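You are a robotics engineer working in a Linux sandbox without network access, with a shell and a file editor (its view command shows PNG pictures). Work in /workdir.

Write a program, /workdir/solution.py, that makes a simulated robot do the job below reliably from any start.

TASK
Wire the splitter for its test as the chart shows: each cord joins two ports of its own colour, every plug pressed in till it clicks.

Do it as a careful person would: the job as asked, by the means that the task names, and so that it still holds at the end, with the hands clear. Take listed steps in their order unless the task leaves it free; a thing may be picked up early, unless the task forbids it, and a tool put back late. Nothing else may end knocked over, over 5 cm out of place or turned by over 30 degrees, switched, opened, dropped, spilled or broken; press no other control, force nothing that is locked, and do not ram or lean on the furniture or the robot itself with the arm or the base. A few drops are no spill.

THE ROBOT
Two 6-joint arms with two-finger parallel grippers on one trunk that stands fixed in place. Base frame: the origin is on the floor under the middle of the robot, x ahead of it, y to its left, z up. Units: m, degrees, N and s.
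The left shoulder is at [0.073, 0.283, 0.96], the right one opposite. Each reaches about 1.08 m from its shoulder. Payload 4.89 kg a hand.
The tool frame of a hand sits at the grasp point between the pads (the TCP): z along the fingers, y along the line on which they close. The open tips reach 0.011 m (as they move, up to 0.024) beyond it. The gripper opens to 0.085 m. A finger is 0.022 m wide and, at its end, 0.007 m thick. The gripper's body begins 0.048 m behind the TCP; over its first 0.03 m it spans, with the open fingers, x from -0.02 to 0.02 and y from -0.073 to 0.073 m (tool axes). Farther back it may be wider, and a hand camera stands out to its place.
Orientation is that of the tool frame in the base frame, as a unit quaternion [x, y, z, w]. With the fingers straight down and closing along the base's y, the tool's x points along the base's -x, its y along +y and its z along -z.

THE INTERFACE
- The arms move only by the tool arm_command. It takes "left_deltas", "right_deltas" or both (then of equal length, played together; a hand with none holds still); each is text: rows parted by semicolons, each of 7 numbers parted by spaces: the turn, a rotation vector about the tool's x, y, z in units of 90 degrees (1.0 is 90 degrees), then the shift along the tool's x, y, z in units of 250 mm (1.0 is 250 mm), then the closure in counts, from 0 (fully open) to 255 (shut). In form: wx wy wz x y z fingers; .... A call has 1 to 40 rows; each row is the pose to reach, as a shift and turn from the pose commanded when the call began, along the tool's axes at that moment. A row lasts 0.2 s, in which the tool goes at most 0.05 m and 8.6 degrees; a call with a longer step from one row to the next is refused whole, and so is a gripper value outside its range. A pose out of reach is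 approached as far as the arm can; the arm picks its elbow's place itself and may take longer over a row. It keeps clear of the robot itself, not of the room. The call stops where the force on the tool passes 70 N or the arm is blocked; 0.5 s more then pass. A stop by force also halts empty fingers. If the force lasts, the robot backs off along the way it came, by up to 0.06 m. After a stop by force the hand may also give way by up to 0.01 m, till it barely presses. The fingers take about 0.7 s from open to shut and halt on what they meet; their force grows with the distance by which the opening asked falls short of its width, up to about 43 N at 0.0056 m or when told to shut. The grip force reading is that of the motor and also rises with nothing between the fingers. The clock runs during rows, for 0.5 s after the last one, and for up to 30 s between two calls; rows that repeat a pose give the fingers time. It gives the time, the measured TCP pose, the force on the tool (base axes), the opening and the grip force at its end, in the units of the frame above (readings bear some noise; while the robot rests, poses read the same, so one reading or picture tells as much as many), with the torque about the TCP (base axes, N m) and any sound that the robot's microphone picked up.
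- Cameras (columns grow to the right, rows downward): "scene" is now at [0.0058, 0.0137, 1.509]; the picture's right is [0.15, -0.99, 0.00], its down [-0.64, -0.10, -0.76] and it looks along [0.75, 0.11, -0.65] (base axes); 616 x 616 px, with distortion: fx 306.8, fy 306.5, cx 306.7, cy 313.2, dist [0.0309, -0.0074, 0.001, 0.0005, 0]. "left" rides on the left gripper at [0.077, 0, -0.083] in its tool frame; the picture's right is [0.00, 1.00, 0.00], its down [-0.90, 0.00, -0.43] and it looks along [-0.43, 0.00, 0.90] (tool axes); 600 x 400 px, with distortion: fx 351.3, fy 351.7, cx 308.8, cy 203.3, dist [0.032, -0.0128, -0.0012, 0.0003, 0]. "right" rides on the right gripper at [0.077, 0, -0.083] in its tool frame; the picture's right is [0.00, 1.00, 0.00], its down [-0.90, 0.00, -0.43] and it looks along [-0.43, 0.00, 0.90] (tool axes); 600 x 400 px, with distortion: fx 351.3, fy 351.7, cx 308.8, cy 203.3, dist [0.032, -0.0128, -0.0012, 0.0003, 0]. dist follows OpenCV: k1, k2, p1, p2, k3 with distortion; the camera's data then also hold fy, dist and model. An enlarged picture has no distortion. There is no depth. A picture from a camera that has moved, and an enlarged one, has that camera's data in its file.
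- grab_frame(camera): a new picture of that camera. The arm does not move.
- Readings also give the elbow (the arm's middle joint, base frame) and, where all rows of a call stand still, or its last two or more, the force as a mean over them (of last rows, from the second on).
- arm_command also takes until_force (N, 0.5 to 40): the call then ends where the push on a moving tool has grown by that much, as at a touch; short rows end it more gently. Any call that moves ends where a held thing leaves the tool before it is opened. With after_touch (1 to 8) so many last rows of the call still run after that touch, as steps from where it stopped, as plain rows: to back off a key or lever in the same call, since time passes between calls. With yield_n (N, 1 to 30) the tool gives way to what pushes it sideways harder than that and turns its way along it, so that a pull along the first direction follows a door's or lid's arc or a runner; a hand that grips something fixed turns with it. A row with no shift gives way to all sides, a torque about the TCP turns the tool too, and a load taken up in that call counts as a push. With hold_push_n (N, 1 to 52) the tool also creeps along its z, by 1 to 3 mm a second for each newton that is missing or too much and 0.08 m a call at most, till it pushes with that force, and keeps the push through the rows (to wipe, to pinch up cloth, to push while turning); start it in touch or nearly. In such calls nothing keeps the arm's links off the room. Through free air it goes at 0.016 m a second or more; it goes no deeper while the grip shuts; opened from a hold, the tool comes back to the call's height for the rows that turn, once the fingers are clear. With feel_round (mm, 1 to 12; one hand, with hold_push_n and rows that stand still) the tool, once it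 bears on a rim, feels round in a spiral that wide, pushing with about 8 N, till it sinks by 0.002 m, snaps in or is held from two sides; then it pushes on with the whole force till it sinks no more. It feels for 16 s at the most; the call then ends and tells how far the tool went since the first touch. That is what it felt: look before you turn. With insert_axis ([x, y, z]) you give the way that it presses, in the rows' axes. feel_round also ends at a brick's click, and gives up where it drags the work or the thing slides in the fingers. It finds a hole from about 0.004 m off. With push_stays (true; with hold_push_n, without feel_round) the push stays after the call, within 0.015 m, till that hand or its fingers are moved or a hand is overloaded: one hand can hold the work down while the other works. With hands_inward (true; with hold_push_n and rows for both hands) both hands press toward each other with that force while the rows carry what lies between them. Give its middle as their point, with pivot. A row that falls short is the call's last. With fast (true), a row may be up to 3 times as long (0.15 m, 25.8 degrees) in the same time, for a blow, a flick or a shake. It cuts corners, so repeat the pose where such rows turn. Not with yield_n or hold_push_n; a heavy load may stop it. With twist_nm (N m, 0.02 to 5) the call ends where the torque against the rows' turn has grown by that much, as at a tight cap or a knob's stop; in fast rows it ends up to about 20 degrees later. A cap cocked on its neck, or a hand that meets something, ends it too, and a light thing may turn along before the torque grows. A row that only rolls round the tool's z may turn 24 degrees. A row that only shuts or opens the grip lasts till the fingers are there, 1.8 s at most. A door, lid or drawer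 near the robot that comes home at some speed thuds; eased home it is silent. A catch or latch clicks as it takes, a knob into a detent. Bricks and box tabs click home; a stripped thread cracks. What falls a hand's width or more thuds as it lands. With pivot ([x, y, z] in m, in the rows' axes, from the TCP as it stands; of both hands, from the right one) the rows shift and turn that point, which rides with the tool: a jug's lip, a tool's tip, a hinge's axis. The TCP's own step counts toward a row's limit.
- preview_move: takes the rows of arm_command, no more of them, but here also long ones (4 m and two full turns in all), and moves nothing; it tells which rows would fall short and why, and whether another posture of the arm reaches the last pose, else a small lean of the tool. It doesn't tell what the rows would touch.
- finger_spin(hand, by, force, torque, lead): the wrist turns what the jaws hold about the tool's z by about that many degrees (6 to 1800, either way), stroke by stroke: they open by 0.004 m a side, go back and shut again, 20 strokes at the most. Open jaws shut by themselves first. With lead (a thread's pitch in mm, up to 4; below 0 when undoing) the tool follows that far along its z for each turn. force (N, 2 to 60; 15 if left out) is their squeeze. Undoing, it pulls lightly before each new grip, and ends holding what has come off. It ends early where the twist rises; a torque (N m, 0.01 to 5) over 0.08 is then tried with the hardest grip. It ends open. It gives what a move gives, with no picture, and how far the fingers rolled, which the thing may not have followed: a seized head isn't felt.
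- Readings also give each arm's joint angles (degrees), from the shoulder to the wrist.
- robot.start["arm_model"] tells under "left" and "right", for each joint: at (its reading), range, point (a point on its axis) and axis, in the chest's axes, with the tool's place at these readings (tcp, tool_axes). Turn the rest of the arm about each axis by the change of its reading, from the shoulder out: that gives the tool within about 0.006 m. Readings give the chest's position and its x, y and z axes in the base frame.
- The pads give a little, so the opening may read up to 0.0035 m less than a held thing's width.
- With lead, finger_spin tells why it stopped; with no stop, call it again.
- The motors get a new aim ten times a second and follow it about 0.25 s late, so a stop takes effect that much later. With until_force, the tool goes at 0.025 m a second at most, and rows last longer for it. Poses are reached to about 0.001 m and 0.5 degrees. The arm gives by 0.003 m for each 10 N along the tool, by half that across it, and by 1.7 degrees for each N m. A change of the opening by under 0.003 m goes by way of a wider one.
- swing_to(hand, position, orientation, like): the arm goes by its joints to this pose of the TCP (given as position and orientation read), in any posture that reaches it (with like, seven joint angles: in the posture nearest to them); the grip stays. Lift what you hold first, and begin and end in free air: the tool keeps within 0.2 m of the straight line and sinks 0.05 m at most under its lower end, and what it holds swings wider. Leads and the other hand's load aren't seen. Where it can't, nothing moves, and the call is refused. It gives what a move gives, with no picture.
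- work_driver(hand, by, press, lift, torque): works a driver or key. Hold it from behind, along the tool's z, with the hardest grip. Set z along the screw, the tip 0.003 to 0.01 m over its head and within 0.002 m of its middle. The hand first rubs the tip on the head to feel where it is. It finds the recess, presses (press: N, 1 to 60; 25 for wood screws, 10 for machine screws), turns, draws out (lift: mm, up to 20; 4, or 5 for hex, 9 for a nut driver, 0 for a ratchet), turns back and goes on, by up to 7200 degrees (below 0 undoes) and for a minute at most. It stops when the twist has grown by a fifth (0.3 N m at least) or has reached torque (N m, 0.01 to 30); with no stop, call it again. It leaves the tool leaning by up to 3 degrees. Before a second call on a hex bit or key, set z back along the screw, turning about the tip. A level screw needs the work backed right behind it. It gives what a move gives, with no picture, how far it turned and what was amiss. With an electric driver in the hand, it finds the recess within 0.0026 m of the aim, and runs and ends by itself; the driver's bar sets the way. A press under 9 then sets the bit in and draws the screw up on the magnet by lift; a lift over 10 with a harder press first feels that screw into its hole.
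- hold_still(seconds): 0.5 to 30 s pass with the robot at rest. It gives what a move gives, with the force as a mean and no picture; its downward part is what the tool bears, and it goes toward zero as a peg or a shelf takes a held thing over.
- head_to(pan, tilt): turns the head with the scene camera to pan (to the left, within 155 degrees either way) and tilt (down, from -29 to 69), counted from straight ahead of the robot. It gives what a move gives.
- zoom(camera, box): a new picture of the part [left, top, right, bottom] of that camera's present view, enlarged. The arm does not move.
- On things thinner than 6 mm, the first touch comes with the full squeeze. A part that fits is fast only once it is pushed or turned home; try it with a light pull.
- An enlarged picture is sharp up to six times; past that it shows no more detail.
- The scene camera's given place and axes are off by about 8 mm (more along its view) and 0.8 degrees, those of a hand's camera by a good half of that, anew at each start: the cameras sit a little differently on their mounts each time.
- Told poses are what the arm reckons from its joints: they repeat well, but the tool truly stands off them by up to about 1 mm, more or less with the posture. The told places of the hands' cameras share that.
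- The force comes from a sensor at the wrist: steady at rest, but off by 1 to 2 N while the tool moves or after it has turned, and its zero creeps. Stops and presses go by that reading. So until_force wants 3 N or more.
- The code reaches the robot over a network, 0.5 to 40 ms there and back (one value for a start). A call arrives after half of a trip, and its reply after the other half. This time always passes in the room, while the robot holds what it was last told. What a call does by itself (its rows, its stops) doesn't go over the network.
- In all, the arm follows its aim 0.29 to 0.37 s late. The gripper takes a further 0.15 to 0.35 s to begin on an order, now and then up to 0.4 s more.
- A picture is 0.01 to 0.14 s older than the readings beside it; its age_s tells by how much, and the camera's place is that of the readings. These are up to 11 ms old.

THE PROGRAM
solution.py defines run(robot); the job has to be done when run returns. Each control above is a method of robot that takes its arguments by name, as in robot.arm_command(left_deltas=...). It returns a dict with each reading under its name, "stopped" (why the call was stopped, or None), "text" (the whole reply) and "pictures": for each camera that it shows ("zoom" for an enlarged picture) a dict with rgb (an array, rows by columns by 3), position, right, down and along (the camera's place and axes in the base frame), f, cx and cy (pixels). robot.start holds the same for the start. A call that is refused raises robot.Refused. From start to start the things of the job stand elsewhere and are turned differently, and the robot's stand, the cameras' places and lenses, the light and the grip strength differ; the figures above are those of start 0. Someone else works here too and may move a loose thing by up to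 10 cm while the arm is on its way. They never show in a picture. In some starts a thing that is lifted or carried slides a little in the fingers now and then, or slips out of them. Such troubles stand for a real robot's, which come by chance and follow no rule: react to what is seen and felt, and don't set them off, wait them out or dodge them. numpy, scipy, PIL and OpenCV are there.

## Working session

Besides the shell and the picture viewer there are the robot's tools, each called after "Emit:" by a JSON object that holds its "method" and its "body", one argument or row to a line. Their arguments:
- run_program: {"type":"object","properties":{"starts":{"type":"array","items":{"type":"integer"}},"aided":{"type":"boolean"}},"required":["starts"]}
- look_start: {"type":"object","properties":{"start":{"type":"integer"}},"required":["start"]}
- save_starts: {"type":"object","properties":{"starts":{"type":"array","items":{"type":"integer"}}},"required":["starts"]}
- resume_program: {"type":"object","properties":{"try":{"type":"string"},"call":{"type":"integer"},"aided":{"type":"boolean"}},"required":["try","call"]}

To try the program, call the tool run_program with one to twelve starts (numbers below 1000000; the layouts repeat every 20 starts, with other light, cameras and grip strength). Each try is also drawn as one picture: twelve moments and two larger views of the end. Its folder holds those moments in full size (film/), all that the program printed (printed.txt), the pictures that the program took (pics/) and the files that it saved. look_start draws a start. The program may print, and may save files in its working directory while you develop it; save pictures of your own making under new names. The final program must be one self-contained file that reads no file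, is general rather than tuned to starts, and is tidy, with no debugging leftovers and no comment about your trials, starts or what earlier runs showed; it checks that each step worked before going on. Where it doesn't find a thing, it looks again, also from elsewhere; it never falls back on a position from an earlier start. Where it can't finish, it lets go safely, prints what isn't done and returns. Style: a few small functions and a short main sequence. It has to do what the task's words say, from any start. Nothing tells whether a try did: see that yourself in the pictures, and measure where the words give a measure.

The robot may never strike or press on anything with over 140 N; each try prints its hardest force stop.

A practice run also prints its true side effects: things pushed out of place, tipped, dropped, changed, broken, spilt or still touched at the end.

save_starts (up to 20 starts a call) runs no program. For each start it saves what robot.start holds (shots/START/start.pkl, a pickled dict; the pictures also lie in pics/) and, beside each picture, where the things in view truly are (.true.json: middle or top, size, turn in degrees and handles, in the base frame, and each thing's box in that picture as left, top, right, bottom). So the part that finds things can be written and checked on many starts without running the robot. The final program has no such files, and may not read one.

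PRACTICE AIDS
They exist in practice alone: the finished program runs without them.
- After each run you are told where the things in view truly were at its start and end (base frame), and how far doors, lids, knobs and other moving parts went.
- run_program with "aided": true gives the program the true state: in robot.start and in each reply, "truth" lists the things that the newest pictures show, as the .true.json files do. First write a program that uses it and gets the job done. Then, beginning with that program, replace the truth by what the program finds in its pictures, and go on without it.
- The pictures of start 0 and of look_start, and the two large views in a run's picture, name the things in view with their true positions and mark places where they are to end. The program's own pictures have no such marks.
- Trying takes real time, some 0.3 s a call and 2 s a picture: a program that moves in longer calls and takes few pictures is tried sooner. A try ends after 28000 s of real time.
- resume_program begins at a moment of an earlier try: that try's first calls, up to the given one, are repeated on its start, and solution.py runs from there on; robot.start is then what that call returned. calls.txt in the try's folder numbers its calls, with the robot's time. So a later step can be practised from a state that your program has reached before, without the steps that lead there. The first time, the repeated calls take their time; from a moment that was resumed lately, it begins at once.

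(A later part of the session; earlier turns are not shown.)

```bash
cd /workdir && cat dev/see.py
```

```text
# Seeing boxes, ports, plugs and cords

TABLE_Z, BOX_TOP, MOUTH_Z = 0.740, 0.7885, 0.802
MOUTH = np.array([0.0087, 0.0104])
NARROW, WIDE, BOOT = 0.0084, 0.0100, 0.045  # a plug's two widths, and its length to the end of its boot
CORD_LENGTH, STEP = 0.42, 0.005
PANELS = {"splitter": (0.1025, 0.167), "meter": (0.1025, 0.154), "source": (0.1025, 0.1065)}
Port = namedtuple("Port", "box colour x y")
PORTS = {"IN A": Port("splitter", "yellow", 0.022, 0.064), "IN B": Port("splitter", "yellow", -0.026, 0.064),
         "OUT 1": Port("splitter", "blue", 0.022, -0.014), "OUT 2": Port("splitter", "orange", 0.022, -0.060),
         "OUT 3": Port("splitter", "green", -0.026, -0.014), "OUT 4": Port("splitter", "brown", -0.026, -0.060),
         "CH 1": Port("meter", "blue", 0.022, 0.056), "CH 2": Port("meter", "orange", 0.022, 0.010),
         "CH 3": Port("meter", "green", -0.026, 0.056), "CH 4": Port("meter", "brown", -0.026, 0.010),
         "1310": Port("source", "yellow", 0.022, -0.024), "1550": Port("source", "yellow", -0.026, -0.024)}
HUES = {"yellow": (46, 14), "green": (130, 40), "blue": (226, 35), "orange": (19, 15), "brown": (21, 15)}  # middle, width
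BODIES = {"meter": "orange", "source": "blue"}


def alike(colour, other):
    return abs(HUES[colour][0] - HUES[other][0]) < 5


class View:
    """A picture, white-balanced, with its camera's pose corrected by the camera's mounting error."""

    def __init__(self, picture, mount=np.eye(4), grey=np.full(3, 100.0)):
        self.told = frame(picture["position"], picture["along"], np.asarray(picture["right"]))
        self.pose = self.told @ mount
        self.eye = self.pose[:3, 3]
        self.focal = np.array([picture["f"], picture.get("fy", picture["f"])])
        self.centre = np.array([picture["cx"], picture["cy"]])
        self.dist = picture.get("dist", np.zeros(5))
        self.rgb = (picture["rgb"] / grey).astype(np.float32)
        self.tints = {}

    def pixels(self, points):
        local = (np.asarray(points) - self.eye) @ self.pose[:3, :3]
        xy = np.clip(local[..., :2] / np.maximum(local[..., 2:], 1e-3), -1.5, 1.5)
        x, y = xy[..., :1], xy[..., 1:]
        k1, k2, p1, p2, k3 = self.dist
        r2 = x * x + y * y
        xy = xy * (1 + r2 * (k1 + r2 * (k2 + r2 * k3))) + 2 * xy * (p1 * y + p2 * x) + r2 * np.array([p2, p1])
        return xy * self.focal + self.centre

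    def sample(self, image, points, outside=0.0):
        uv = self.pixels(points)
        flat = uv.reshape(-1, 2).T[::-1]
        if image.ndim == 3:
            return np.stack([self.sample(image[..., c], points, outside) for c in range(3)], -1)
        return ndimage.map_coordinates(image, flat, order=1, cval=outside).reshape(uv.shape[:-1])

    def shows(self, points, border=0):
        uv = self.pixels(points)
        return ((uv >= border) & (uv < np.array(self.rgb.shape[1::-1]) - border)).all(-1)

    def tint(self, colour=None):
        """How much (0 to 1) each pixel has this colour, or any colour."""
        if colour not in self.tints:
            hue, saturation, value = cv2.split(cv2.cvtColor(cv2.GaussianBlur(self.rgb, (0, 0), 0.7), cv2.COLOR_RGB2HSV))
            tint = np.clip((saturation * value / (value + 0.15) - 0.17) / 0.33, 0, 1)
            if colour:
                middle, width = HUES[colour]
                tint *= np.clip((width - np.abs((hue - middle + 180) % 360 - 180)) / 4 + 0.5, 0, 1)
            self.tints[colour] = tint
        return self.tints[colour]

    def strands(self, colour):
        """The tint of thin things; NaN over broad faces of that colour and over the camera's own fingers."""
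        if ("thin", colour) not in self.tints:
            tint = self.tint(colour)
            size = int(0.014 * self.focal[0] * -self.pose[2, 2] / (self.eye[2] - MOUTH_Z))
            broad = ndimage.grey_opening(tint, size) > 0.5
            y, x = (np.indices(tint.shape) - self.centre[::-1, None, None]) / self.focal[0]
            fingers = (y > 0.13) & (np.abs(x) < np.maximum(0.2, 1.2 * y - 0.1))
            if colour == "brown" and broad.mean() > 0.005:  # the meter is in view and shows how bright orange is
                glow = cv2.GaussianBlur(self.rgb[..., 0] - self.rgb[..., 2], (0, 0), 0.7) * (tint > 0.5)
                tint = tint * np.clip((0.7 - ndimage.maximum_filter(glow, 5) / np.percentile(glow, 99.5)) / 0.15 + 0.5, 0, 1)
            self.tints["thin", colour] = np.where(broad | fingers, np.nan, tint)
        return self.tints["thin", colour]

    def drop_cords(self, colour, point):
        """Clears this colour's tint of all that is thinner than a plug at this point."""
        def disc(diameter):
            size = int(diameter * self.focal[0] / norm(point - self.eye)) // 2 * 2 + 1
            return cv2.getStructuringElement(cv2.MORPH_ELLIPSE, (size, size))

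        core = cv2.erode((self.tint(colour) > 0.4).astype(np.uint8), disc(0.005))
        self.tints[colour] *= cv2.dilate(core, disc(0.008))


def grid(pose, x_range, y_range, step):
    """Points all over a rectangle in a pose's xy plane."""
    x, y = np.meshgrid(np.arange(x_range[0], x_range[1] + step / 2, step),
                       np.arange(y_range[0], y_range[1] + step / 2, step), indexing="ij")
    return apply(pose, np.stack([x, y, 0 * x], -1))


def level(x, y, z, yaw=0.0):
    return frame([x, y, z], UP, heading(yaw))


def table_grey(picture):
    """The table's colour in a picture, for the white balance."""
    view = View(picture, grey=np.ones(3))
    points = grid(level(0, 0, TABLE_Z), (0.62, 0.82), (-0.5, 0.5), 0.005)
    return np.median(view.sample(view.rgb, points[view.shows(points, 2)]), 0)


def box_mean(image, size, step):
    return cv2.blur(image, tuple(int(round(s / step / 2)) * 2 + 1 for s in size[::-1]))


def mouth_contrast(value, step):
    """How much darker a mouth-sized patch is than its rim."""
    inner, outer = MOUTH - 0.0015, MOUTH + 0.002
    inside = box_mean(value, inner, step)
    rim = (box_mean(value, outer, step) * outer.prod() - inside * inner.prod()) / (outer.prod() - inner.prod())
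    return 1 - (inside + 0.1) / (rim + 0.1)


def spot_box(view, box, around=(0.9, 0.0), within=(0.14, 0.5)):
    """(match up to 1, pose) of a box, from the edges of its white panel and the colours of its ports."""
    step, half = 0.001, np.add(within, 0.12)
    points = grid(level(*around, BOX_TOP), (-half[0], half[0]), (-half[1], half[1]), step)
    white = ndimage.grey_closing(view.sample(view.rgb.min(2), points), 5)
    white = np.where(view.shows(points, 1), np.log(white + 0.2), np.nan)
    own = [port for port in PORTS.values() if port.box == box]
    tints = {colour: box_mean(view.sample(view.tint(colour), points + 0.007 * UP), (0.014, 0.014), step)
             for colour in {port.colour for port in own}}
    rim = np.array([point for t in np.linspace(-0.9, 0.9, 10) for point in ((1, t), (-1, t), (t, 1), (t, -1))])

    def cells(offsets):
        return np.round(offsets / step).astype(int) @ [white.shape[1], 1]

    def match(middles, yaw, margin):
        def read(image, offsets):
            return image.ravel()[middles[:, None] + cells(offsets @ turn(UP, yaw)[:2, :2].T)]

        inside, outside = (read(white, rim * PANELS[box] / 2 + np.trunc(rim) * d) for d in (-margin, margin))
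        border = np.nan_to_num(np.clip((inside - outside) / 0.4, -1, 1)).mean(1)
        ports = np.mean([np.minimum(read(tints[p.colour], np.array([[p.x, p.y]]))[:, 0] / 0.3, 1) for p in own], 0)
        return border * (0.3 + 0.7 * ports)

    place, yaw = around, 0
    for span, pitch, turns in ((within, 0.004, np.arange(-45, 46, 3)), ((0.006, 0.006), step, np.arange(-4, 4.1, 0.5))):
        places = grid(level(*place, 0), (-span[0], span[0]), (-span[1], span[1]), pitch).reshape(-1, 3)[:, :2]
        scores = np.array([match(cells(places - points[0, 0, :2]), yaw + by, 0.0005 + pitch) for by in turns])
        best = np.nonzero(scores > scores.max() - (0.03 if pitch == step else 1e-6))
        yaw, place = yaw + np.median(turns[best[0]]), np.median(places[best[1]], 0)
    return scores.max(), level(*place, MOUTH_Z, yaw)


def beside_box(box, pose, points):
    """Distance of points from a box's outline, seen from above; negative inside."""
    over = np.abs(apply(inv(pose), points)[..., :2]) - np.array(PANELS[box]) / 2 - 0.004
    return norm(np.maximum(over, 0), axis=-1) + np.minimum(over.max(-1), 0)


def port_pose(boxes, name):
    port = PORTS[name]
    return boxes[port.box] @ level(port.x, port.y, 0)


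def find_mouth(view, port, reach=0.006):
    """The middle of a port's mouth near the expected pose, on that pose's level; None if it isn't clear."""
    step, half = 0.0002, reach + 0.008
    points = grid(port, (-half, half), (-half, half), step)
    value = view.sample(view.rgb.max(2), points)
    contrast = mouth_contrast(value, step)
    edge = int(0.008 / step)
    i, j = np.add(np.unravel_index(contrast[edge:-edge, edge:-edge].argmax(), contrast[edge:-edge, edge:-edge].shape), edge)
    if contrast[i, j] < 0.12 or not view.shows(points[i - 35:i + 36:70, j - 35:j + 36:70]).all():
        return None
    middle, pixel = [], norm(port[:3, 3] - view.eye) / view.focal[0]
    for axis, profile in enumerate((np.median(value[i - 38:i + 39, j - 15:j + 16], 1),
                                    np.median(value[i - 12:i + 13, j - 38:j + 39], 0))):
        sides = []
        for outward in (profile[38::-1], profile[38:]):
            rim = int(MOUTH[axis] / 2 / step)
            dark, top = np.median(outward[:rim - 5]), rim - 5 + outward[rim - 5:rim + 7].argmax()
            bar = dark + 0.4 * (outward[top] - dark)
            k = top - np.argmax(outward[top::-1] < bar)
            sides.append(step * (k + (bar - outward[k]) / max(outward[k + 1] - outward[k], 1e-6)))
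        if not -max(0.0012, 3 * pixel) < sum(sides) - MOUTH[axis] < 0.0008:
            return None
        middle.append((sides[1] - sides[0]) / 2)
    return points[i, j] + port[:3, :2] @ middle


def small_motion(six):
    pose = np.eye(4)
    pose[:3, :3] = Rotation.from_rotvec(six[3:]).as_matrix()
    pose[:3, 3] = six[:3]
    return pose


def adjust(views, boxes, reach):
    """Fits both cameras' mounts and the boxes' poses to the mouths seen in (hand, view) pairs.

    Gives the mounts, the poses and, for each mouth that agrees, the hand that saw it.
    """
    sightings = [(hand, view, name, find_mouth(view, port_pose(boxes, name), reach))
                 for hand, view in views for name in PORTS if view.shows(port_pose(boxes, name)[:3, 3])]
    sightings = [s for s in sightings if s[3] is not None]
    if not sightings:
        return dict.fromkeys(SIDE, np.eye(4)), boxes, []
    told = np.array([view.told for _, view, _, _ in sightings])
    seen = np.array([apply(inv(view.pose), point) for _, view, _, point in sightings])
    spread = np.r_[np.tile([0.004] * 3 + [0.008] * 3, 2), np.tile([0.02, 0.02, 0.1], len(boxes)), 0.001]

    def unpack(v):
        mounts = {hand: small_motion(v[6 * k:6 * k + 6]) for k, hand in enumerate(SIDE)}
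        moves = v[12:-1].reshape(-1, 3)
        return mounts, {box: boxes[box] @ small_motion([x, y, v[-1], 0, 0, yaw]) for box, (x, y, yaw) in zip(boxes, moves)}

    def errors(v):
        mounts, moved = unpack(v)
        places = {name: port_pose(moved, name)[:, 3] for name in PORTS}
        cameras = told @ np.array([mounts[s[0]] for s in sightings])
        local = np.einsum("nij,nj->ni", inv(cameras), [places[s[2]] for s in sightings])
        return np.r_[(local[:, :2] - seen[:, :2] * local[:, 2:3] / seen[:, 2:]).ravel() / 0.0003, v / spread]

    fit = least_squares(errors, 0 * spread, x_scale=spread, loss="cauchy", f_scale=reach / 0.0015)
    good = np.hypot(*fit.fun[:2 * len(sightings)].reshape(-1, 2).T) < 3
    return *unpack(fit.x), [s[0] for s, ok in zip(sightings, good) if ok]


def block(wide, narrow, front, rear):
    return np.array(list(itertools.product((-narrow / 2, narrow / 2), (-wide / 2, wide / 2), (front, rear))))


def cone(*rings):
    return np.array([radius * heading(a) + s * UP for s, radius in rings for a in range(0, 360, 30)])


PLUG_PARTS = [block(0.0091, 0.0074, 0, 0.0093), block(WIDE, NARROW, 0.0093, 0.0268), cone((0.0268, 0.0034), (0.0445, 0.002))]
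CORD_STUB = cone((0.043, 0.003), (0.06, 0.003))


def likeness(view, colour, noses, axes):
    """How well (up to 1) plugs with these nose points and rearward axes match the picture."""
    rays = noses - view.eye
    rays /= norm(rays, axis=-1, keepdims=True)
    across = np.cross(axes, rays)
    sine = np.maximum(norm(across, axis=-1, keepdims=True), 0.3)
    across, overhang = across / sine, 4.5 * np.sqrt(1 - np.minimum(sine, 1) ** 2) / sine

    def tint(along, aside, lead=0):
        points = [noses + (axes * (s + lead) + across * t) / 1000 for s in along for t in aside]
        return view.sample(view.tint(colour), np.array(points)).mean(0)

    nose, body, boot = tint((2, 6), (-2.5, 2.5)), tint((10, 15, 20, 25), (-3, 3)), tint((31, 36, 41, 46), (0,))
    ahead = tint((-2.5, -5), (-2.5, 2.5), -overhang[..., :1])
    flanks = tint((3, 13, 23), (-9, 9)) + tint((33, 38, 43), (-5, 5), overhang[..., :1])
    return (nose + body) * 0.4 + boot * 0.2 - 0.3 * ahead - 0.35 * flanks


def brightness(view, colour, plug):
    """Red of a plug's body over the grey around it: it tells orange from brown."""
    patch = grid(level(*apply(plug, [0, 0, 0.015])), (-0.025, 0.025), (-0.025, 0.025), 0.002)
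    grey = view.sample(view.rgb, patch)[view.shows(patch) & (view.sample(view.tint(), patch) < 0.1)]
    body = grid(frame(plug[:3, 3], UP, plug[:3, 2]), (0.003, 0.025), (-0.002, 0.002), 0.001) + 0.004 * UP
    return np.percentile(view.sample(view.rgb[..., 0], body), 70) / np.percentile(grey[:, 0], 65)


def spot_plugs(view, colour, points):
    """(likeness, pose) of the plugs of this colour that lie level with their middle near the points."""
    offsets = np.array([[0, 0, 0]] + [0.0025 * heading(a) for a in range(0, 360, 60)])
    points = points[view.sample(view.tint(colour), points) > 0.6]
    points = points[view.sample(view.tint(colour), points + offsets[:, None]).mean(0) > 0.7]
    if not len(points):
        return []
    axes = heading(np.arange(0, 360, 6))
    noses = points[:, None] - 0.014 * axes
    scores = likeness(view, colour, noses, np.broadcast_to(axes, noses.shape))
    found = []
    while scores.max() > 0.5:
        i, j = np.unravel_index(scores.argmax(), scores.shape)
        plug = frame(noses[i, j], axes[j], np.cross(UP, axes[j]))
        if colour not in ("orange", "brown") or (brightness(view, colour, plug) > 1.75) == (colour == "orange"):
            found.append((scores[i, j], plug))
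        local = apply(inv(plug), points)
        scores[(np.abs(local[:, 0]) < 0.007) & (np.abs(local[:, 2] - 0.018) < 0.024)] = 0
    return found


def outline(view, plug):
    """Points of the plug's silhouette (in the plug's frame) with their outward normals in the picture."""
    solids = [apply(plug, part) for part in PLUG_PARTS + [CORD_STUB]]
    flat = [view.pixels(solid).astype(np.float32) for solid in solids]
    hulls = [cv2.convexHull(f, returnPoints=False)[:, 0] for f in flat]
    points, normals = [], []
    for k, part in enumerate(PLUG_PARTS):
        for a, b in zip(hulls[k], np.roll(hulls[k], -1)):
            count = int(norm(part[a] - part[b]) / 0.0012)
            normal = unit((flat[k][b] - flat[k][a])[::-1] * [1, -1] + 1e-9)
            for t in (np.arange(count) + 0.5) / max(count, 1):
                at = tuple(map(float, flat[k][a] + t * (flat[k][b] - flat[k][a])))
                if all(cv2.pointPolygonTest(f[h], at, True) < -2 for n, (f, h) in enumerate(zip(flat, hulls)) if n != k):
                    points.append(part[a] + t * (part[b] - part[a]))
                    normals.append(normal)
    return np.reshape(points, (-1, 3)), np.reshape(normals, (-1, 2))


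def edges(view, colour, plug, reach):
    """Silhouette points, their normals, the colour edges found near them (pixels) and metres per pixel."""
    points, normals = outline(view, plug)
    scale = norm(plug[:3, 3] - view.eye) / view.focal[0]
    shifts = np.linspace(-reach, reach, 41)
    spots = view.pixels(apply(plug, points))[:, None] + normals[:, None] * shifts[:, None] / scale
    half = normals[:, None] * max(0.0004 / scale, 1.5)
    inside, outside = (ndimage.map_coordinates(view.tint(colour), np.moveaxis(spots + d, -1, 0)[::-1], order=1, mode="nearest")
                       for d in (-half, half))
    drop = np.maximum(inside - outside, 0)
    best = (drop * np.exp(-0.5 * (shifts / reach) ** 2)).argmax(1)
    weight = drop ** 2 * (np.abs(shifts - shifts[best, None]) < 2.5 * norm(half[:1]) * scale) + 1e-9
    found = (spots * weight[..., None]).sum(1) / weight.sum(1)[:, None]
    clear = drop.max(1, initial=0) > 0.35
    return points[clear], normals[clear], found[clear], scale, len(points)


def fit_plug(views, colour, guess, spread):
    """Pose of a plug from its silhouettes, and the share of the silhouette that agrees.

    spread: how far off the guess may be (m along, degrees about its axes).
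    """
    middle = level(0, 0, 0.016)
    spread = np.r_[spread[:3], np.radians(spread[3:]), np.full(3 * len(views), 0.0003)]
    v = 0 * spread

    def placed(v, k=None):
        pose = guess @ middle @ small_motion(v[:6]) @ inv(middle)
        return pose if k is None else shifted(pose, v[6 + 3 * k:9 + 3 * k])

    def misses(v):
        return np.concatenate([((view.pixels(apply(placed(v, k), points)) - found) * normals).sum(1) * scale
                               for k, (view, (points, normals, found, scale, _)) in enumerate(zip(views, seen))])

    for reach in (0.004, 0.003, 0.002, 0.0012, 0.0008):
        seen = [edges(view, colour, placed(v, k), reach) for k, view in enumerate(views)]
        for _ in range(3):
            miss = misses(v)
            slopes = np.array([misses(v + d) - miss for d in np.diag(spread * 0.01)]).T * 100
            weights = 1 / (0.0005 ** 2 * (1 + (miss / (0.3 * reach)) ** 2) ** 2)
            normal = (slopes.T * weights) @ slopes + np.eye(len(v))
            v = v - spread * np.linalg.solve(normal, (slopes.T * weights) @ miss + v / spread)
    return placed(v), (np.abs(misses(v)) < 0.0005).sum() / max(sum(s[4] for s in seen), 20)


def best_fit(views, colour, guesses, spread):
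    """The best fit from any of the guesses; the first is preferred."""
    fits = [fit_plug(views, colour, guess, np.array(spread)) for guess in guesses]
    return max(fits, key=lambda fit: fit[1] + 0.05 * (fit is fits[0]))


def fit_held(views, colour, plug, normal):
    """Fits a plug that may have slid and turned between pads with this normal."""
    slides = grid(frame([0, 0, 0], normal, plug[:3, 2]), (-0.008, 0.008), (-0.008, 0.008), 0.001).reshape(-1, 3)
    guesses = []
    for degrees in range(-28, 29, 4):
        turned = swung(plug, middle_of(plug), normal, degrees)
        noses, axes = turned[:3, 3] + slides, np.broadcast_to(turned[:3, 2], slides.shape)
        scores = sum(likeness(view, colour, noses, axes) for view in views) - 10 * norm(slides, axis=1) - abs(degrees) / 400
        guesses.append((scores.max(), shifted(turned, slides[scores.argmax()])))
    guesses = [guess for _, guess in sorted(guesses, key=lambda g: -g[0])[:2]]
    across = np.abs(plug[:3, :3].T @ normal)
    return best_fit(views, colour, [plug] + guesses, np.r_[0.002 - 0.001 * across, 2 + 0.5 * across])


def middle_of(plug):
    return apply(plug, [0, 0, 0.018])


def floor_of(point):
    """The height of the surface over which a thing at this point lies."""
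    return TABLE_Z if point[2] < BOX_TOP else BOX_TOP


def box_distance(boxes, points):
    return np.min([beside_box(box, pose, points) for box, pose in boxes.items()], 0)


def behind_box(boxes, eye, points):
    """Whether a box hides these points from the eye."""
    depth = BOX_TOP - points[..., 2:]
    crossing = points + (eye - points) * depth / (eye[2] - points[..., 2:])
    return (depth[..., 0] > 0) & (box_distance(boxes, crossing) < -0.002)


def presence(views, boxes, colour, points):
    """How surely (0 to 1) a cord or plug of this colour is at the points, by the views that can tell."""
    votes = np.array([np.where(view.shows(points) & ~behind_box(boxes, view.eye, points),
                               view.sample(view.strands(colour), points), np.nan) for view in views])
    return np.nansum(votes, 0) / np.maximum(np.isfinite(votes).sum(0) + 0.2, 2.5)


def fixture(boxes, colour, points):
    """Whether points are in the table or a box, or on a port or a box's rim of a like colour."""
    height = points[..., 2]
    fixed = (height < TABLE_Z) | (height < BOX_TOP) & (box_distance(boxes, points) < 0)
    for box in (box for box, tint in BODIES.items() if alike(tint, colour)):
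        fixed |= (np.abs(beside_box(box, boxes[box], points) + 0.002) < 0.006) & (height < BOX_TOP + 0.005)
    for name in (name for name, port in PORTS.items() if alike(port.colour, colour)):
        fixed |= norm(points - port_pose(boxes, name)[:3, 3] + 0.009 * UP, axis=-1) < 0.015
    return fixed


def trace_cord(views, boxes, colour, plug, length):
    """Points along a plug's cord, from its boot on, for as far as the views show it (a beam search in space)."""
    bends = np.array([[0, 0]] + [size * heading(a)[:2] for size, count in ((0.17, 6), (0.35, 12), (0.6, 14))
                                 for a in np.arange(count) * 360 / count])
    paths, scores = apply(plug, np.outer([BOOT - STEP, BOOT], UP))[None], np.zeros(1)
    best = (0, paths[0])
    for _ in range(int(length / STEP)):
        ahead = (paths[:, -1] - paths[:, -2]) / STEP
        aside = np.cross(ahead, np.eye(3)[np.abs(ahead).argmin(1)])
        aside /= norm(aside, axis=1, keepdims=True)
        ways = ahead[:, None] + bends @ np.stack([aside, np.cross(ahead, aside)], 1)
        points = paths[:, -1:] + STEP * ways / norm(ways, axis=2, keepdims=True)
        gain = presence(views, boxes, colour, points) * ~fixture(boxes, colour, points) - 0.45
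        totals, points = (scores[:, None] + gain - 0.8 * (bends ** 2).sum(1)).ravel(), points.reshape(-1, 3)
        order = np.argsort(-totals)
        order = order[np.sort(np.unique(np.round(points[order] / 0.002), axis=0, return_index=True)[1])][:120]
        paths = np.concatenate([paths[order // len(bends)], points[order, None]], 1)
        scores = totals[order] - (norm(paths[:, :-4] - paths[:, -1:], axis=2) < STEP).any(1)
        best = max(best, (scores.max(), paths[scores.argmax()]), key=lambda b: b[0])
        if scores.max() < best[0] - 5:
            break
    return best[1][1:]


def clutter(views, boxes, colour, point, along):
    """The share of the fingers' room, from this point up, that holds more than one cord or plug of this colour."""
    room = grid(frame(point, UP, along), (-0.012, 0.012), (-0.016, 0.016), 0.001)
    room = room + np.arange(0, 0.022, 0.003)[:, None, None, None] * UP
    taken = [(presence(views, boxes, other, room) > 0.72) & (np.abs(np.arange(-16, 17)) > 8 * alike(other, colour))
             for other in HUES if other != "brown"]
    return np.any(taken, (0, 1)).mean()
```

```bash
cd /workdir && sed -n 1,470p dev/job.py
```

```text
# The job

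CHART = [("1310", "IN A"), ("CH 1", "OUT 1"), ("CH 2", "OUT 2"), ("CH 4", "OUT 4"), ("CH 3", "OUT 3"), ("1550", "IN B")]
OTHER_END = {a: b for ends in CHART for a, b in (ends, ends[::-1])}
OPEN, AJAR, SLACK, SHUT = 170, 200, 215, 255  # closures of the fingers
SEAT_DEPTH = 0.0087
HANGING = 1.18  # the height of a held plug at which the far one hangs clear of the table
NOSE, REAR = 0.0, 0.028  # how far behind a plug's tip the fingers take it from the table
LOW, HIGH = 0.0025, 0.004  # the fingertips' height over the table: where it is bare, and where cords lie flat on it
FLIP = np.diag([-1.0, -1.0, 1.0, 1.0])
Grasp = namedtuple("Grasp", "cost hand pose lean end")


class Trouble(Exception):
    """A step didn't work."""


class BoxLost(Trouble):
    """A box may not be where it was."""


def pointing_down(x, y, z, yaw=180):
    return frame([x, y, z], -UP, heading(yaw))


def looking(target, distance, yaw, pitch):
    """Tool pose whose camera looks at the target, leaning by pitch from the vertical."""
    along = np.sin(np.radians(pitch)) * heading(yaw) - np.cos(np.radians(pitch)) * UP
    pose = frame([0, 0, 0], turn(heading(yaw + 90), CAMERA_TILT - pitch) @ -UP, -heading(yaw))
    return shifted(pose, target - distance * along - pose[:3, :3] @ CAMERA_AT)


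def parked(hand):
    return pointing_down(0.55, 0.40 * SIDE[hand], 1.0)


def lookouts(side):
    return [pointing_down(0.67, 0.19 * side, 1.0),
            looking(np.array([0.76, 0.08 * side, TABLE_Z]), 0.33, -30 * side, 35),
            looking(np.array([0.84, 0.2 * side, TABLE_Z]), 0.33, 0, 25),
            looking(np.array([0.72, 0.36 * side, TABLE_Z]), 0.33, 20 * side, 20)]


class Cell:
    """The robot, with what has been learnt about its cameras and the work."""

    def __init__(self, robot):
        self.robot, self.state = robot, robot.start
        self.closure = dict.fromkeys(SIDE, AJAR)
        self.mounts = dict.fromkeys(SIDE, np.eye(4))
        self.lenses = {hand: (View(robot.start["pictures"][hand]), self.pose(hand)) for hand in SIDE}
        self.head = View(robot.start["pictures"]["scene"])
        self.grey, self.boxes, self.chart = {}, {}, None
        self.held = {}  # hand: pose of the plug in its tool frame
        self.trail = None  # a point on the table that the held cord leads to
        self.awkward = []  # places where taking a plug has been tried
        self.seated, self.heard = set(), set()

    def pose(self, hand):
        pose = np.eye(4)
        pose[:3, :3] = Rotation.from_quat(self.state[hand + "_orientation"]).as_matrix()
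        pose[:3, 3] = self.state[hand + "_position"]
        return pose

    def plug(self, hand):
        return self.pose(hand) @ self.held[hand]

    def rows(self, hand, poses):
        steps = inv(self.pose(hand)) @ np.array(poses)
        rows = np.c_[Rotation.from_matrix(steps[:, :3, :3]).as_rotvec(degrees=True) / 90, steps[:, :3, 3] / 0.25]
        return "; ".join(" ".join(f"{v:.5f}" for v in row) + f" {self.closure[hand]}" for row in rows)

    def play(self, routes, **options):
        """Plays each hand's poses; tells why it stopped early, if it did."""
        count = max(map(len, routes.values()))
        for first in range(0, count, 40):
            deltas = {hand + "_deltas": self.rows(hand, [route[min(k, len(route) - 1)] for k in range(count)[first:first + 40]])
                      for hand, route in routes.items()}
            try:
                self.state = self.robot.arm_command(**deltas, **options)
            except self.robot.Refused as refusal:
                raise Trouble(f"a move was refused: {refusal}")
            self.heard |= {sound for sound in ("snap", "pop") if sound in str(self.state.get("heard"))}
            if self.state["stopped"]:
                return self.state["stopped"]
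        return None

    def route(self, hand, goals, step):
        poses = [self.pose(hand)]
        for goal in goals:
            leg = path(hand, poses[-1], goal, step)
            if leg is None:
                raise Trouble(f"the {hand} hand has no way to its goal")
            poses += leg
        return poses[1:]

    def kept_apart(self, routes):
        """The routes, played together or else one after the other, so that the arms don't meet."""
        for waiting in (None, *routes):
            timed = {hand: [self.pose(hand)] * len(routes.get(OTHER[hand], ())) * (hand == waiting) + route
                     for hand, route in routes.items()}
            left, right = ([arm_balls(hand, pose) for pose in [self.pose(hand)] + timed.get(hand, [])] for hand in SIDE)
            gaps = [gap(left[min(k, len(left) - 1)], right[min(k, len(right) - 1)]) for k in range(max(len(left), len(right)))]
            if min(gaps) > min(gaps[0] - 0.003, 0.003 if len(routes) == 1 else 0.03):
                return timed
        raise Trouble("the arms are in each other's way")

    def move(self, hand, *goals, other=None, step=0.04):
        """Moves a hand through the goals, and the other hand to its goal."""
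        targets = {hand: goals} if other is None else {hand: goals, OTHER[hand]: [other]}
        stop = self.play(self.kept_apart({name: self.route(name, goals, step) for name, goals in targets.items()}))
        if stop or norm(self.pose(hand)[:3, 3] - goals[-1][:3, 3]) > 0.012:
            raise Trouble(stop or f"the {hand} hand fell short of its goal")

    def feel(self, hand, *goals, force=6, slack=0.003):
        """Moves slowly and stops at a touch, which may only come within slack of the last goal."""
        self.play({hand: self.route(hand, goals, 0.005)}, until_force=force)
        if norm(self.pose(hand)[:3, 3] - goals[-1][:3, 3]) > slack:
            raise Trouble(f"something is in the way of the {hand} hand")

    def fingers(self, hand, closure):
        self.closure[hand] = closure
        if closure != SHUT:
            self.held.pop(hand, None)
        self.play({hand: [self.pose(hand)]})
        return self.state[hand + "_opening"]

    def picture(self, hand):
        picture = self.robot.grab_frame(camera=hand)["pictures"][hand]
        if hand not in self.grey:
            self.grey[hand] = table_grey(picture)
        return picture

    def view(self, hand, picture=None):
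        picture = picture or self.picture(hand)
        return View(picture, self.mounts[hand], self.grey[hand])

    def close_up(self, hand, point, radius):
        """An enlarged view of the space within this radius of a point."""
        lens, tool = self.lenses[hand]
        point = apply(tool @ inv(self.pose(hand)), point)
        size = np.array(lens.rgb.shape[1::-1])
        half = np.clip(radius * lens.focal[0] / norm(point - lens.eye) / size[1], 1 / 12, 1 / 2) * size
        middle = np.clip(lens.pixels(point), half, size - half)
        box = [int(v) for v in np.r_[middle - half, middle + half]]
        return self.view(hand, self.robot.zoom(camera=hand, box=box)["pictures"]["zoom"])

    def head_view(self, points):
        """An enlarged view of these points through the head's camera."""
        uv = np.clip(self.head.pixels(points).reshape(-1, 2), 0, self.head.rgb.shape[1::-1])
        picture = self.robot.zoom(camera="scene", box=[int(v) for v in np.r_[uv.min(0), uv.max(0)]])["pictures"]["zoom"]
        return View(picture, grey=table_grey(picture))


def clearance(cell, hand, pose):
    """Least distance of an arm from the boxes, their ports and plugs, the chart and (the fingers aside) the table."""
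    arm = arm_balls(hand, pose)
    balls = np.vstack([arm, placed_balls(pose, FINGER_BALLS)])
    above = np.maximum(balls[:, 2] - BOX_TOP, 0)
    boxes = min((np.hypot(np.maximum(beside_box(box, place, balls[:, :3]), 0), above) - balls[:, 3]).min()
                for box, place in cell.boxes.items())
    posts = [[*(port_pose(cell.boxes, name)[:3, 3] + height * UP), 0.008] for name in PORTS
             for height in ((-0.006, 0.006, 0.018, 0.03, 0.042) if name in cell.seated else (-0.006,))]
    chart = cell.chart + 0.15 * (balls[:, 2] - TABLE_Z) - balls[:, 0] - balls[:, 3]
    return min(boxes, gap(balls, np.array(posts)), chart.min(), (arm[:, 2] - arm[:, 3]).min() - TABLE_Z)


def passable(cell, hand, stops, other=None, room=0.015):
    """Whether a hand can go through these poses, clear of its joints' stops, the work and the other arm."""
    other = arm_balls(OTHER[hand], parked(OTHER[hand]) if other is None else other)
    if any(joint_margin(hand, pose) < 2 for pose in stops[1:]):
        return False
    legs = [path(hand, start, goal, 0.05, 15) for start, goal in zip(stops, stops[1:])]
    return all(legs) and all(joint_margin(hand, pose) > 0 and gap(arm_balls(hand, pose), other) > 0.01
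                             and clearance(cell, hand, pose) > room for pose in itertools.chain(*legs))


def go_to_one(cell, hand, poses):
    """Moves a hand to the first of these poses that it can get to; tells whether there was one."""
    pose = next((p for p in poses if passable(cell, hand, [cell.pose(hand), p], cell.pose(OTHER[hand]))), None)
    if pose is not None:
        cell.move(hand, pose)
    return pose is not None


def find_boxes(cell):
    """Finds the three boxes from one viewpoint after another; gives the pictures."""
    pictures, found = [], dict.fromkeys(PANELS, (0, None))
    for y, distance, pitch in ((0.18, 0.33, 35), (0.24, 0.30, 45), (0.2, 0.38, 25)):
        poses = [looking(np.array([0.9, y * side, MOUTH_Z]), distance, 0, pitch) for side in SIDE.values()]
        cell.move("left", poses[0], other=poses[1])
        for hand in SIDE:
            pictures.append((hand, cell.picture(hand)))
            for box in PANELS:
                found[box] = max(found[box], spot_box(cell.view(*pictures[-1]), box), key=lambda f: f[0])
        if min(match for match, _ in found.values()) > 0.75:
            break
    if min(match for match, _ in found.values()) < 0.6:
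        raise Trouble("the three boxes weren't found")
    cell.boxes = {box: pose for box, (_, pose) in found.items()}
    return pictures


def tour(cell, hand, outer, distance):
    """Pictures of the ports on this hand's side, taken from all round."""
    cell.move(OTHER[hand], parked(OTHER[hand]))
    target, pictures = (cell.boxes["splitter"] + port_pose(cell.boxes, outer))[:3, 3] / 2, []
    target[1] = max(target[1] * SIDE[hand], 0.05) * SIDE[hand]
    for yaw, pitch in ((45, 30), (25, 50), (0, 25), (-20, 52), (-45, 30), (-75, 35)):
        pose = looking(target, distance, yaw * SIDE[hand], pitch)
        if joint_margin(hand, pose) > 3:
            cell.move(hand, pose)
            pictures.append((hand, cell.picture(hand)))
    return pictures


def calibrate(cell):
    """Measures the boxes and the cameras' mounts from the ports, seen from several sides."""
    cell.move("left", lookouts(1)[0], other=lookouts(-1)[0])
    for hand in SIDE:
        cell.picture(hand)
    for distance in (0.23, 0.21, 0.25):
        pictures = find_boxes(cell) + tour(cell, "left", "1310", distance) + tour(cell, "right", "CH 2", distance)
        for reach in (0.012, 0.004, 0.002):
            cell.mounts, cell.boxes, seen = adjust([(shot[0], cell.view(*shot)) for shot in pictures], cell.boxes, reach)
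        cell.chart = np.median([pose[0, 3] for pose in cell.boxes.values()]) + 0.073
        if min(map(seen.count, SIDE)) >= 15:
            return
        cell.move("right", parked("right"))
    raise Trouble("the ports couldn't be measured")


def track_box(cell, view, box):
    """Follows a box that has been moved; tells whether the view shows it. A partly hidden box shows only large moves."""
    match, pose = spot_box(view, box, cell.boxes[box][:2, 3], (0.11, 0.11))
    move = max(norm(pose[:2, 3] - cell.boxes[box][:2, 3]) / 0.004, angle_between(pose, cell.boxes[box]) / 2.5)
    if move > 1 and match > (0.65 if move > 2 else 0.82):
        cell.boxes[box] = pose
    return match > (0.65 if move > 2 else 0.4)


def resting_places(cell):
    """Points all over the table and the boxes, at the height of the middle of a plug that lies there."""
    points = grid(level(0, 0, WIDE / 2), (0.56, 1.0), (-0.6, 0.6), 0.0015)
    outside = box_distance(cell.boxes, points)
    return (points + np.where(outside < 0, BOX_TOP, TABLE_Z)[..., None] * UP)[np.abs(outside) > 0.003]


def sight_plugs(cell, view, colour, points):
    """(likeness, pose) of the plugs that a view shows, leaving out ports, seated plugs and places behind boxes."""
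    posts = np.array([port_pose(cell.boxes, name)[:3, 3] + height * UP for name in PORTS if alike(PORTS[name].colour, colour)
                      for height in ((-0.008, 0.005, 0.018) if name in cell.seated else (-0.008,))])
    for score, plug in spot_plugs(view, colour, points):
        apart = norm(np.cross(posts - view.eye, unit(view.eye - middle_of(plug))), axis=1).min()
        if apart > 0.013 and not behind_box(cell.boxes, view.eye, middle_of(plug)):
            yield score, plug


def find_plugs(cell, colour, count):
    """The loose plugs of a colour, best match first; looks from elsewhere till there are enough."""
    points, sightings = resting_places(cell), []
    for left, right, bar in zip(lookouts(1), lookouts(-1), (0.85, 0.8, 0.72, 0.55)):
        cell.move("left", left, other=right)
        for view in map(cell.view, SIDE):
            sightings += [(*sighting, view) for sighting in sight_plugs(cell, view, colour, points)]
        ranked, plugs = [], []
        for score, plug, view in sightings:
            confirmed = any(other is not view and norm(middle_of(p) - middle_of(plug)) < 0.006 for _, p, other in sightings)
            doubt = 0.35 if box_distance(cell.boxes, middle_of(plug)) < 0.01 else 0.03
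            ranked.append((score if confirmed else score - doubt, plug))
        for score, plug in sorted(ranked, key=lambda s: -s[0]):
            if score > bar and all(norm(middle_of(plug) - middle_of(p)) > 0.014 for p in plugs):
                plugs.append(plug)
        if len(plugs) >= count:
            break
    return plugs[:count]


def survey(cell, back, front):
    """Views from all sides of the space between two points."""
    views = []
    for hand, side in SIDE.items():
        cell.move(OTHER[hand], parked(OTHER[hand]))
        for share, yaw, pitch in ((1, -90, 45), (0.5, -90, 60), (0, -60, 60), (0.5, -25, 58), (0.8, 0, 20)):
            target = back + share * (front - back)
            if go_to_one(cell, hand, [looking(target, distance, yaw * side, pitch) for distance in (0.36, 0.31, 0.42)]):
                views.append(cell.view(hand))
    cell.move("right", parked("right"))
    return views


def seat_of(cell, name):
    """The pose of a plug that is seated in this port."""
    return shifted(port_pose(cell.boxes, name), -SEAT_DEPTH * UP)


def follow_cord(cell, name):
    """Views of the cord that is seated in this port, and points along it from there on."""
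    seat = seat_of(cell, name)
    views = survey(cell, apply(seat, 0.065 * UP), np.array([0.76, 0.7 * seat[1, 3], TABLE_Z + 0.02]))
    return views, trace_cord(views, cell.boxes, PORTS[name].colour, seat, CORD_LENGTH + 0.035)


def far_plug(trace, plugs):
    """The plug into whose boot a traced cord runs, or None. A trace of the wrong length has changed cords on its way."""
    for k in range(int((CORD_LENGTH - 0.03) / STEP), len(trace) - 3):
        for plug in plugs:
            if (norm(trace[[k, k + 3]] - apply(plug, np.outer([BOOT, BOOT - 3 * STEP], UP)), axis=1) < 0.0075).all():
                return plug
    return None


def plugs_for(cell, name):
    """The loose plugs that may go into this port. Cords of one colour are told apart by following them."""
    colour = PORTS[name].colour
    free = [other for other, port in PORTS.items() if port.colour == colour and other not in cell.seated]
    plugs = find_plugs(cell, colour, len(free))
    if set(free) - {name, OTHER_END[name]}:
        begun = [port for port in [name] + free if OTHER_END[port] in cell.seated]
        if begun:
            own = far_plug(follow_cord(cell, OTHER_END[begun[0]])[1], plugs)
            return [plug for plug in plugs if own is not None and (plug is own) == (begun[0] == name)]
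    return plugs


def top_grasps(cell, hand, point, along, lift, leans, pitches=(0,)):
    """The grasps from above on a thing at this point, closing across this direction, the tips lift or more off its floor."""
    floor, along = floor_of(point), unit(along * [1, 1, 0])
    tip, across, grasps = np.r_[point[:2], floor], np.cross(UP, along), []
    for way, lean, pitch in itertools.product((-1, 1), leans, pitches):
        pose = swung(swung(frame(tip + TIP * UP, -UP, way * along), tip, along, lean), tip, across, pitch)
        pose = shifted(pose, max(lift, point[2] - floor - 0.004, 0.0005 + np.abs(pose[2, :2]) @ [0.011, 0.015]) * UP)
        margin = min(joint_margin(hand, pose), joint_margin(hand, shifted(pose, 0.12 * UP)))
        for aside in (0, 0.0025, -0.0025) if margin > 2 else ():
            moved = shifted(pose, aside * across)
            room = min(clearance(cell, hand, shifted(moved, rise * UP)) for rise in (0, 0.02))
            if room > 0.0003:
                cost = (abs(lean) + abs(pitch)) / 15 + abs(aside) * 200 - min(margin, 15) / 30 - min(room, 0.004) * 200
                grasps.append(Grasp(cost + 0.1 * way + 500 * lift, hand, moved, lean, None))
                break
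    return grasps


def rear_hold(lean, s=0.017):
    """The tool's pose in a plug's frame when it holds the body across its wide side, leaning off the cord."""
    pose = frame([0, 0, 0], turn([0, 1, 0], -lean) @ -UP, heading(180))
    return shifted(pose, s * UP - pose[:3, :3] @ [0.005, 0, TIP])


def nose_hold(edge):
    """The tool's pose in a plug's frame when it holds the nose across its narrow side, up to this edge."""
    return frame([0, 0.005 - TIP, edge - 0.011], heading(90), -UP)


def squarely(width, end):
    """Whether the fingers' opening shows a grip across the nose's narrow side or the rear's wide side."""
    return 0.0068 < width < NARROW + 0.00055 if end == NOSE else abs(width - WIDE) < 0.0008


def lean_for(cell, hand, name):
    """The least lean with which this hand reaches a port, or None."""
    for lean in (30, 36, 42):
        pose = port_pose(cell.boxes, name) @ rear_hold(lean)
        if min(joint_margin(hand, shifted(pose, rise * UP)) for rise in (-0.015, 0.1)) > 2:
            return lean
    return None


def plug_grasps(cell, name, plug, lifts):
    """Grasps on a lying plug that lead to this port. They keep off the corners, where the fingers would jam.

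    A plug taken by its nose is pressed in by the other hand, one taken by its rear by the same hand.
    lifts: for each end that may be taken, how high the fingertips have to stay.
    """
    grasps = []
    for hand, (end, lift) in itertools.product(SIDE, lifts.items()):
        lean = lean_for(cell, OTHER[hand] if end == NOSE else hand, name)
        for grasp in top_grasps(cell, hand, apply(plug, end * UP), plug[:3, 2], lift, (0, 8, -8, 15, -15)) if lean else ():
            roll = np.degrees(np.arccos(min(abs(grasp.pose[:3, 1] @ plug[:3, 0]), 1)))
            margin = 50 - roll if end == NOSE else roll - 50
            if margin > 6:
                grasps.append(grasp._replace(cost=grasp.cost + max(28 - margin, 0) / 8 + lean / 6, end=end))
    return grasps


def choose_grasp(cell, name, plugs):
    """(plug, grasp) for the plug that can best be taken, however it is rolled, or None."""
    options = [(grasp.cost / 2 + 30 * grasp.end + 0.4 * SIDE[grasp.hand] * plug[1, 2], plug, grasp)
               for plug in plugs if all(norm(middle_of(plug) - place) > 0.01 for place in cell.awkward) for roll in (0, 90)
               for grasp in plug_grasps(cell, name, swung(plug, plug[:3, 3], plug[:3, 2], roll), {NOSE: LOW, REAR: LOW})]
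    return min(options, key=lambda option: option[0])[1:] if options else None


def study_plug(cell, hand, colour, plug, views):
    """Adds a close view of a lying plug and measures the plug anew, with its roll."""
    views.append(cell.close_up(hand, middle_of(plug), 0.04))
    around = grid(level(*middle_of(plug)), (-0.012, 0.012), (-0.012, 0.012), 0.001).reshape(-1, 3)
    rear = unit(plug[:3, 2] * [1, 1, 0])
    spotted = [p for _, p in spot_plugs(views[-1], colour, around) if p[:3, 2] @ rear > 0.7]
    plug, _ = best_fit(views, colour, [plug] + spotted[:1], [0.002, 0.002, 0.002, 4, 4, 3])
    rolled = [swung(plug, plug[:3, 3], plug[:3, 2], roll) for roll in range(0, 180, 30)]
    plug, share = best_fit(views, colour, rolled, [0.001, 0.001, 0.001, 3, 3, 12])
    if share < 0.4:
        raise Trouble(f"the {colour} plug isn't where it was seen")
    return plug


def approach(cell, grasp, colour, plug):
    """Brings a hand over a lying plug, measuring it from three sides; gives its pose and how its ends can be taken."""
    hand, views, along = grasp.hand, [], unit(grasp.pose[:3, 0] * [1, 1, 0])
    cell.closure[hand] = AJAR
    cell.move(hand, shifted(grasp.pose, 0.15 * UP), other=parked(OTHER[hand]))
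    for leans, pitches in (((30, 18, 0), (0, -15)), ((-30, -18, 0), (22, 12, 0))):
        above = frame(middle_of(plug) + 0.11 * UP - 0.02 * along, -UP, along)
        if go_to_one(cell, hand, [swung(swung(above, plug[:3, 3], np.cross(UP, along), pitch), plug[:3, 3], along, lean)
                                  for lean in leans for pitch in pitches]):
            plug = study_plug(cell, hand, colour, plug, views)
    cell.move(hand, shifted(grasp.pose, 0.1 * UP))
    plug, lifts = study_plug(cell, hand, colour, plug, views), {}
    for end, (lift, height) in itertools.product((NOSE, REAR), ((HIGH, 0.0065), (LOW, 0.002))):
        point = apply(plug, end * UP)
        if clutter(views, cell.boxes, colour, np.r_[point[:2], floor_of(point) + height], plug[:3, 2]) < 0.02:
            lifts[end] = lift
    return plug, lifts


def grip(cell, grasp, plug):
    """Lowers a hand and shuts it on a plug; if the grip isn't square, opens it again. Gives the width felt."""
    hand = grasp.hand
    cell.move(hand, shifted(backed(grasp.pose, 0.017), 0.035 * UP))
    cell.feel(hand, backed(grasp.pose, 0.017), grasp.pose, force=4)
    width = cell.fingers(hand, SHUT)
    if squarely(width, grasp.end):
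        seen = inv(cell.pose(hand)) @ plug
        held = frame(seen[:3, 3] * [1, 0, 1], seen[:3, 2] * [1, 0, 1], heading(90))
        cell.held[hand] = swung(held, held[:3, 3], held[:3, 2], 0 if grasp.end == NOSE else 90)
    else:
        cell.fingers(hand, AJAR)
        cell.move(hand, backed(grasp.pose, 0.017), shifted(backed(grasp.pose, 0.017), 0.035 * UP), step=0.02)
    return width


def pick_up(cell, name, plug, grasp):
    """Takes a lying plug by the end that suits its roll and lifts it; gives the grasp."""
    colour, failed = PORTS[name].colour, []
    cell.awkward.append(middle_of(plug))
    plug, lifts = approach(cell, grasp, colour, plug)

    def at_hand(g):
        return g.hand == grasp.hand and g.pose[:3, 0] @ grasp.pose[:3, 0] > 0

    def cost(g):
        return g.cost + 4 * (not at_hand(g)) + sum(3 - abs(g.lean - f.lean) / 8 for f in failed if f.end == g.end)

    for _ in range(4):
        best = min(plug_grasps(cell, name, plug, lifts), key=cost, default=None)
        if best is None:
            raise Trouble(f"the {colour} plug can't be grasped where it lies")
        if not at_hand(best):
            cell.move(grasp.hand, shifted(grasp.pose, 0.15 * UP))
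            grasp = best
            plug, lifts = approach(cell, grasp, colour, plug)
            continue
        width = grip(cell, best, plug)
        if best.hand in cell.held:
            cell.awkward.clear()
            cell.trail = apply(plug, 0.12 * UP)
            cell.move(best.hand, shifted(best.pose, 0.03 * UP), shifted(best.pose, 0.12 * UP), step=0.025)
            return best
        if width < 0.0068:
```

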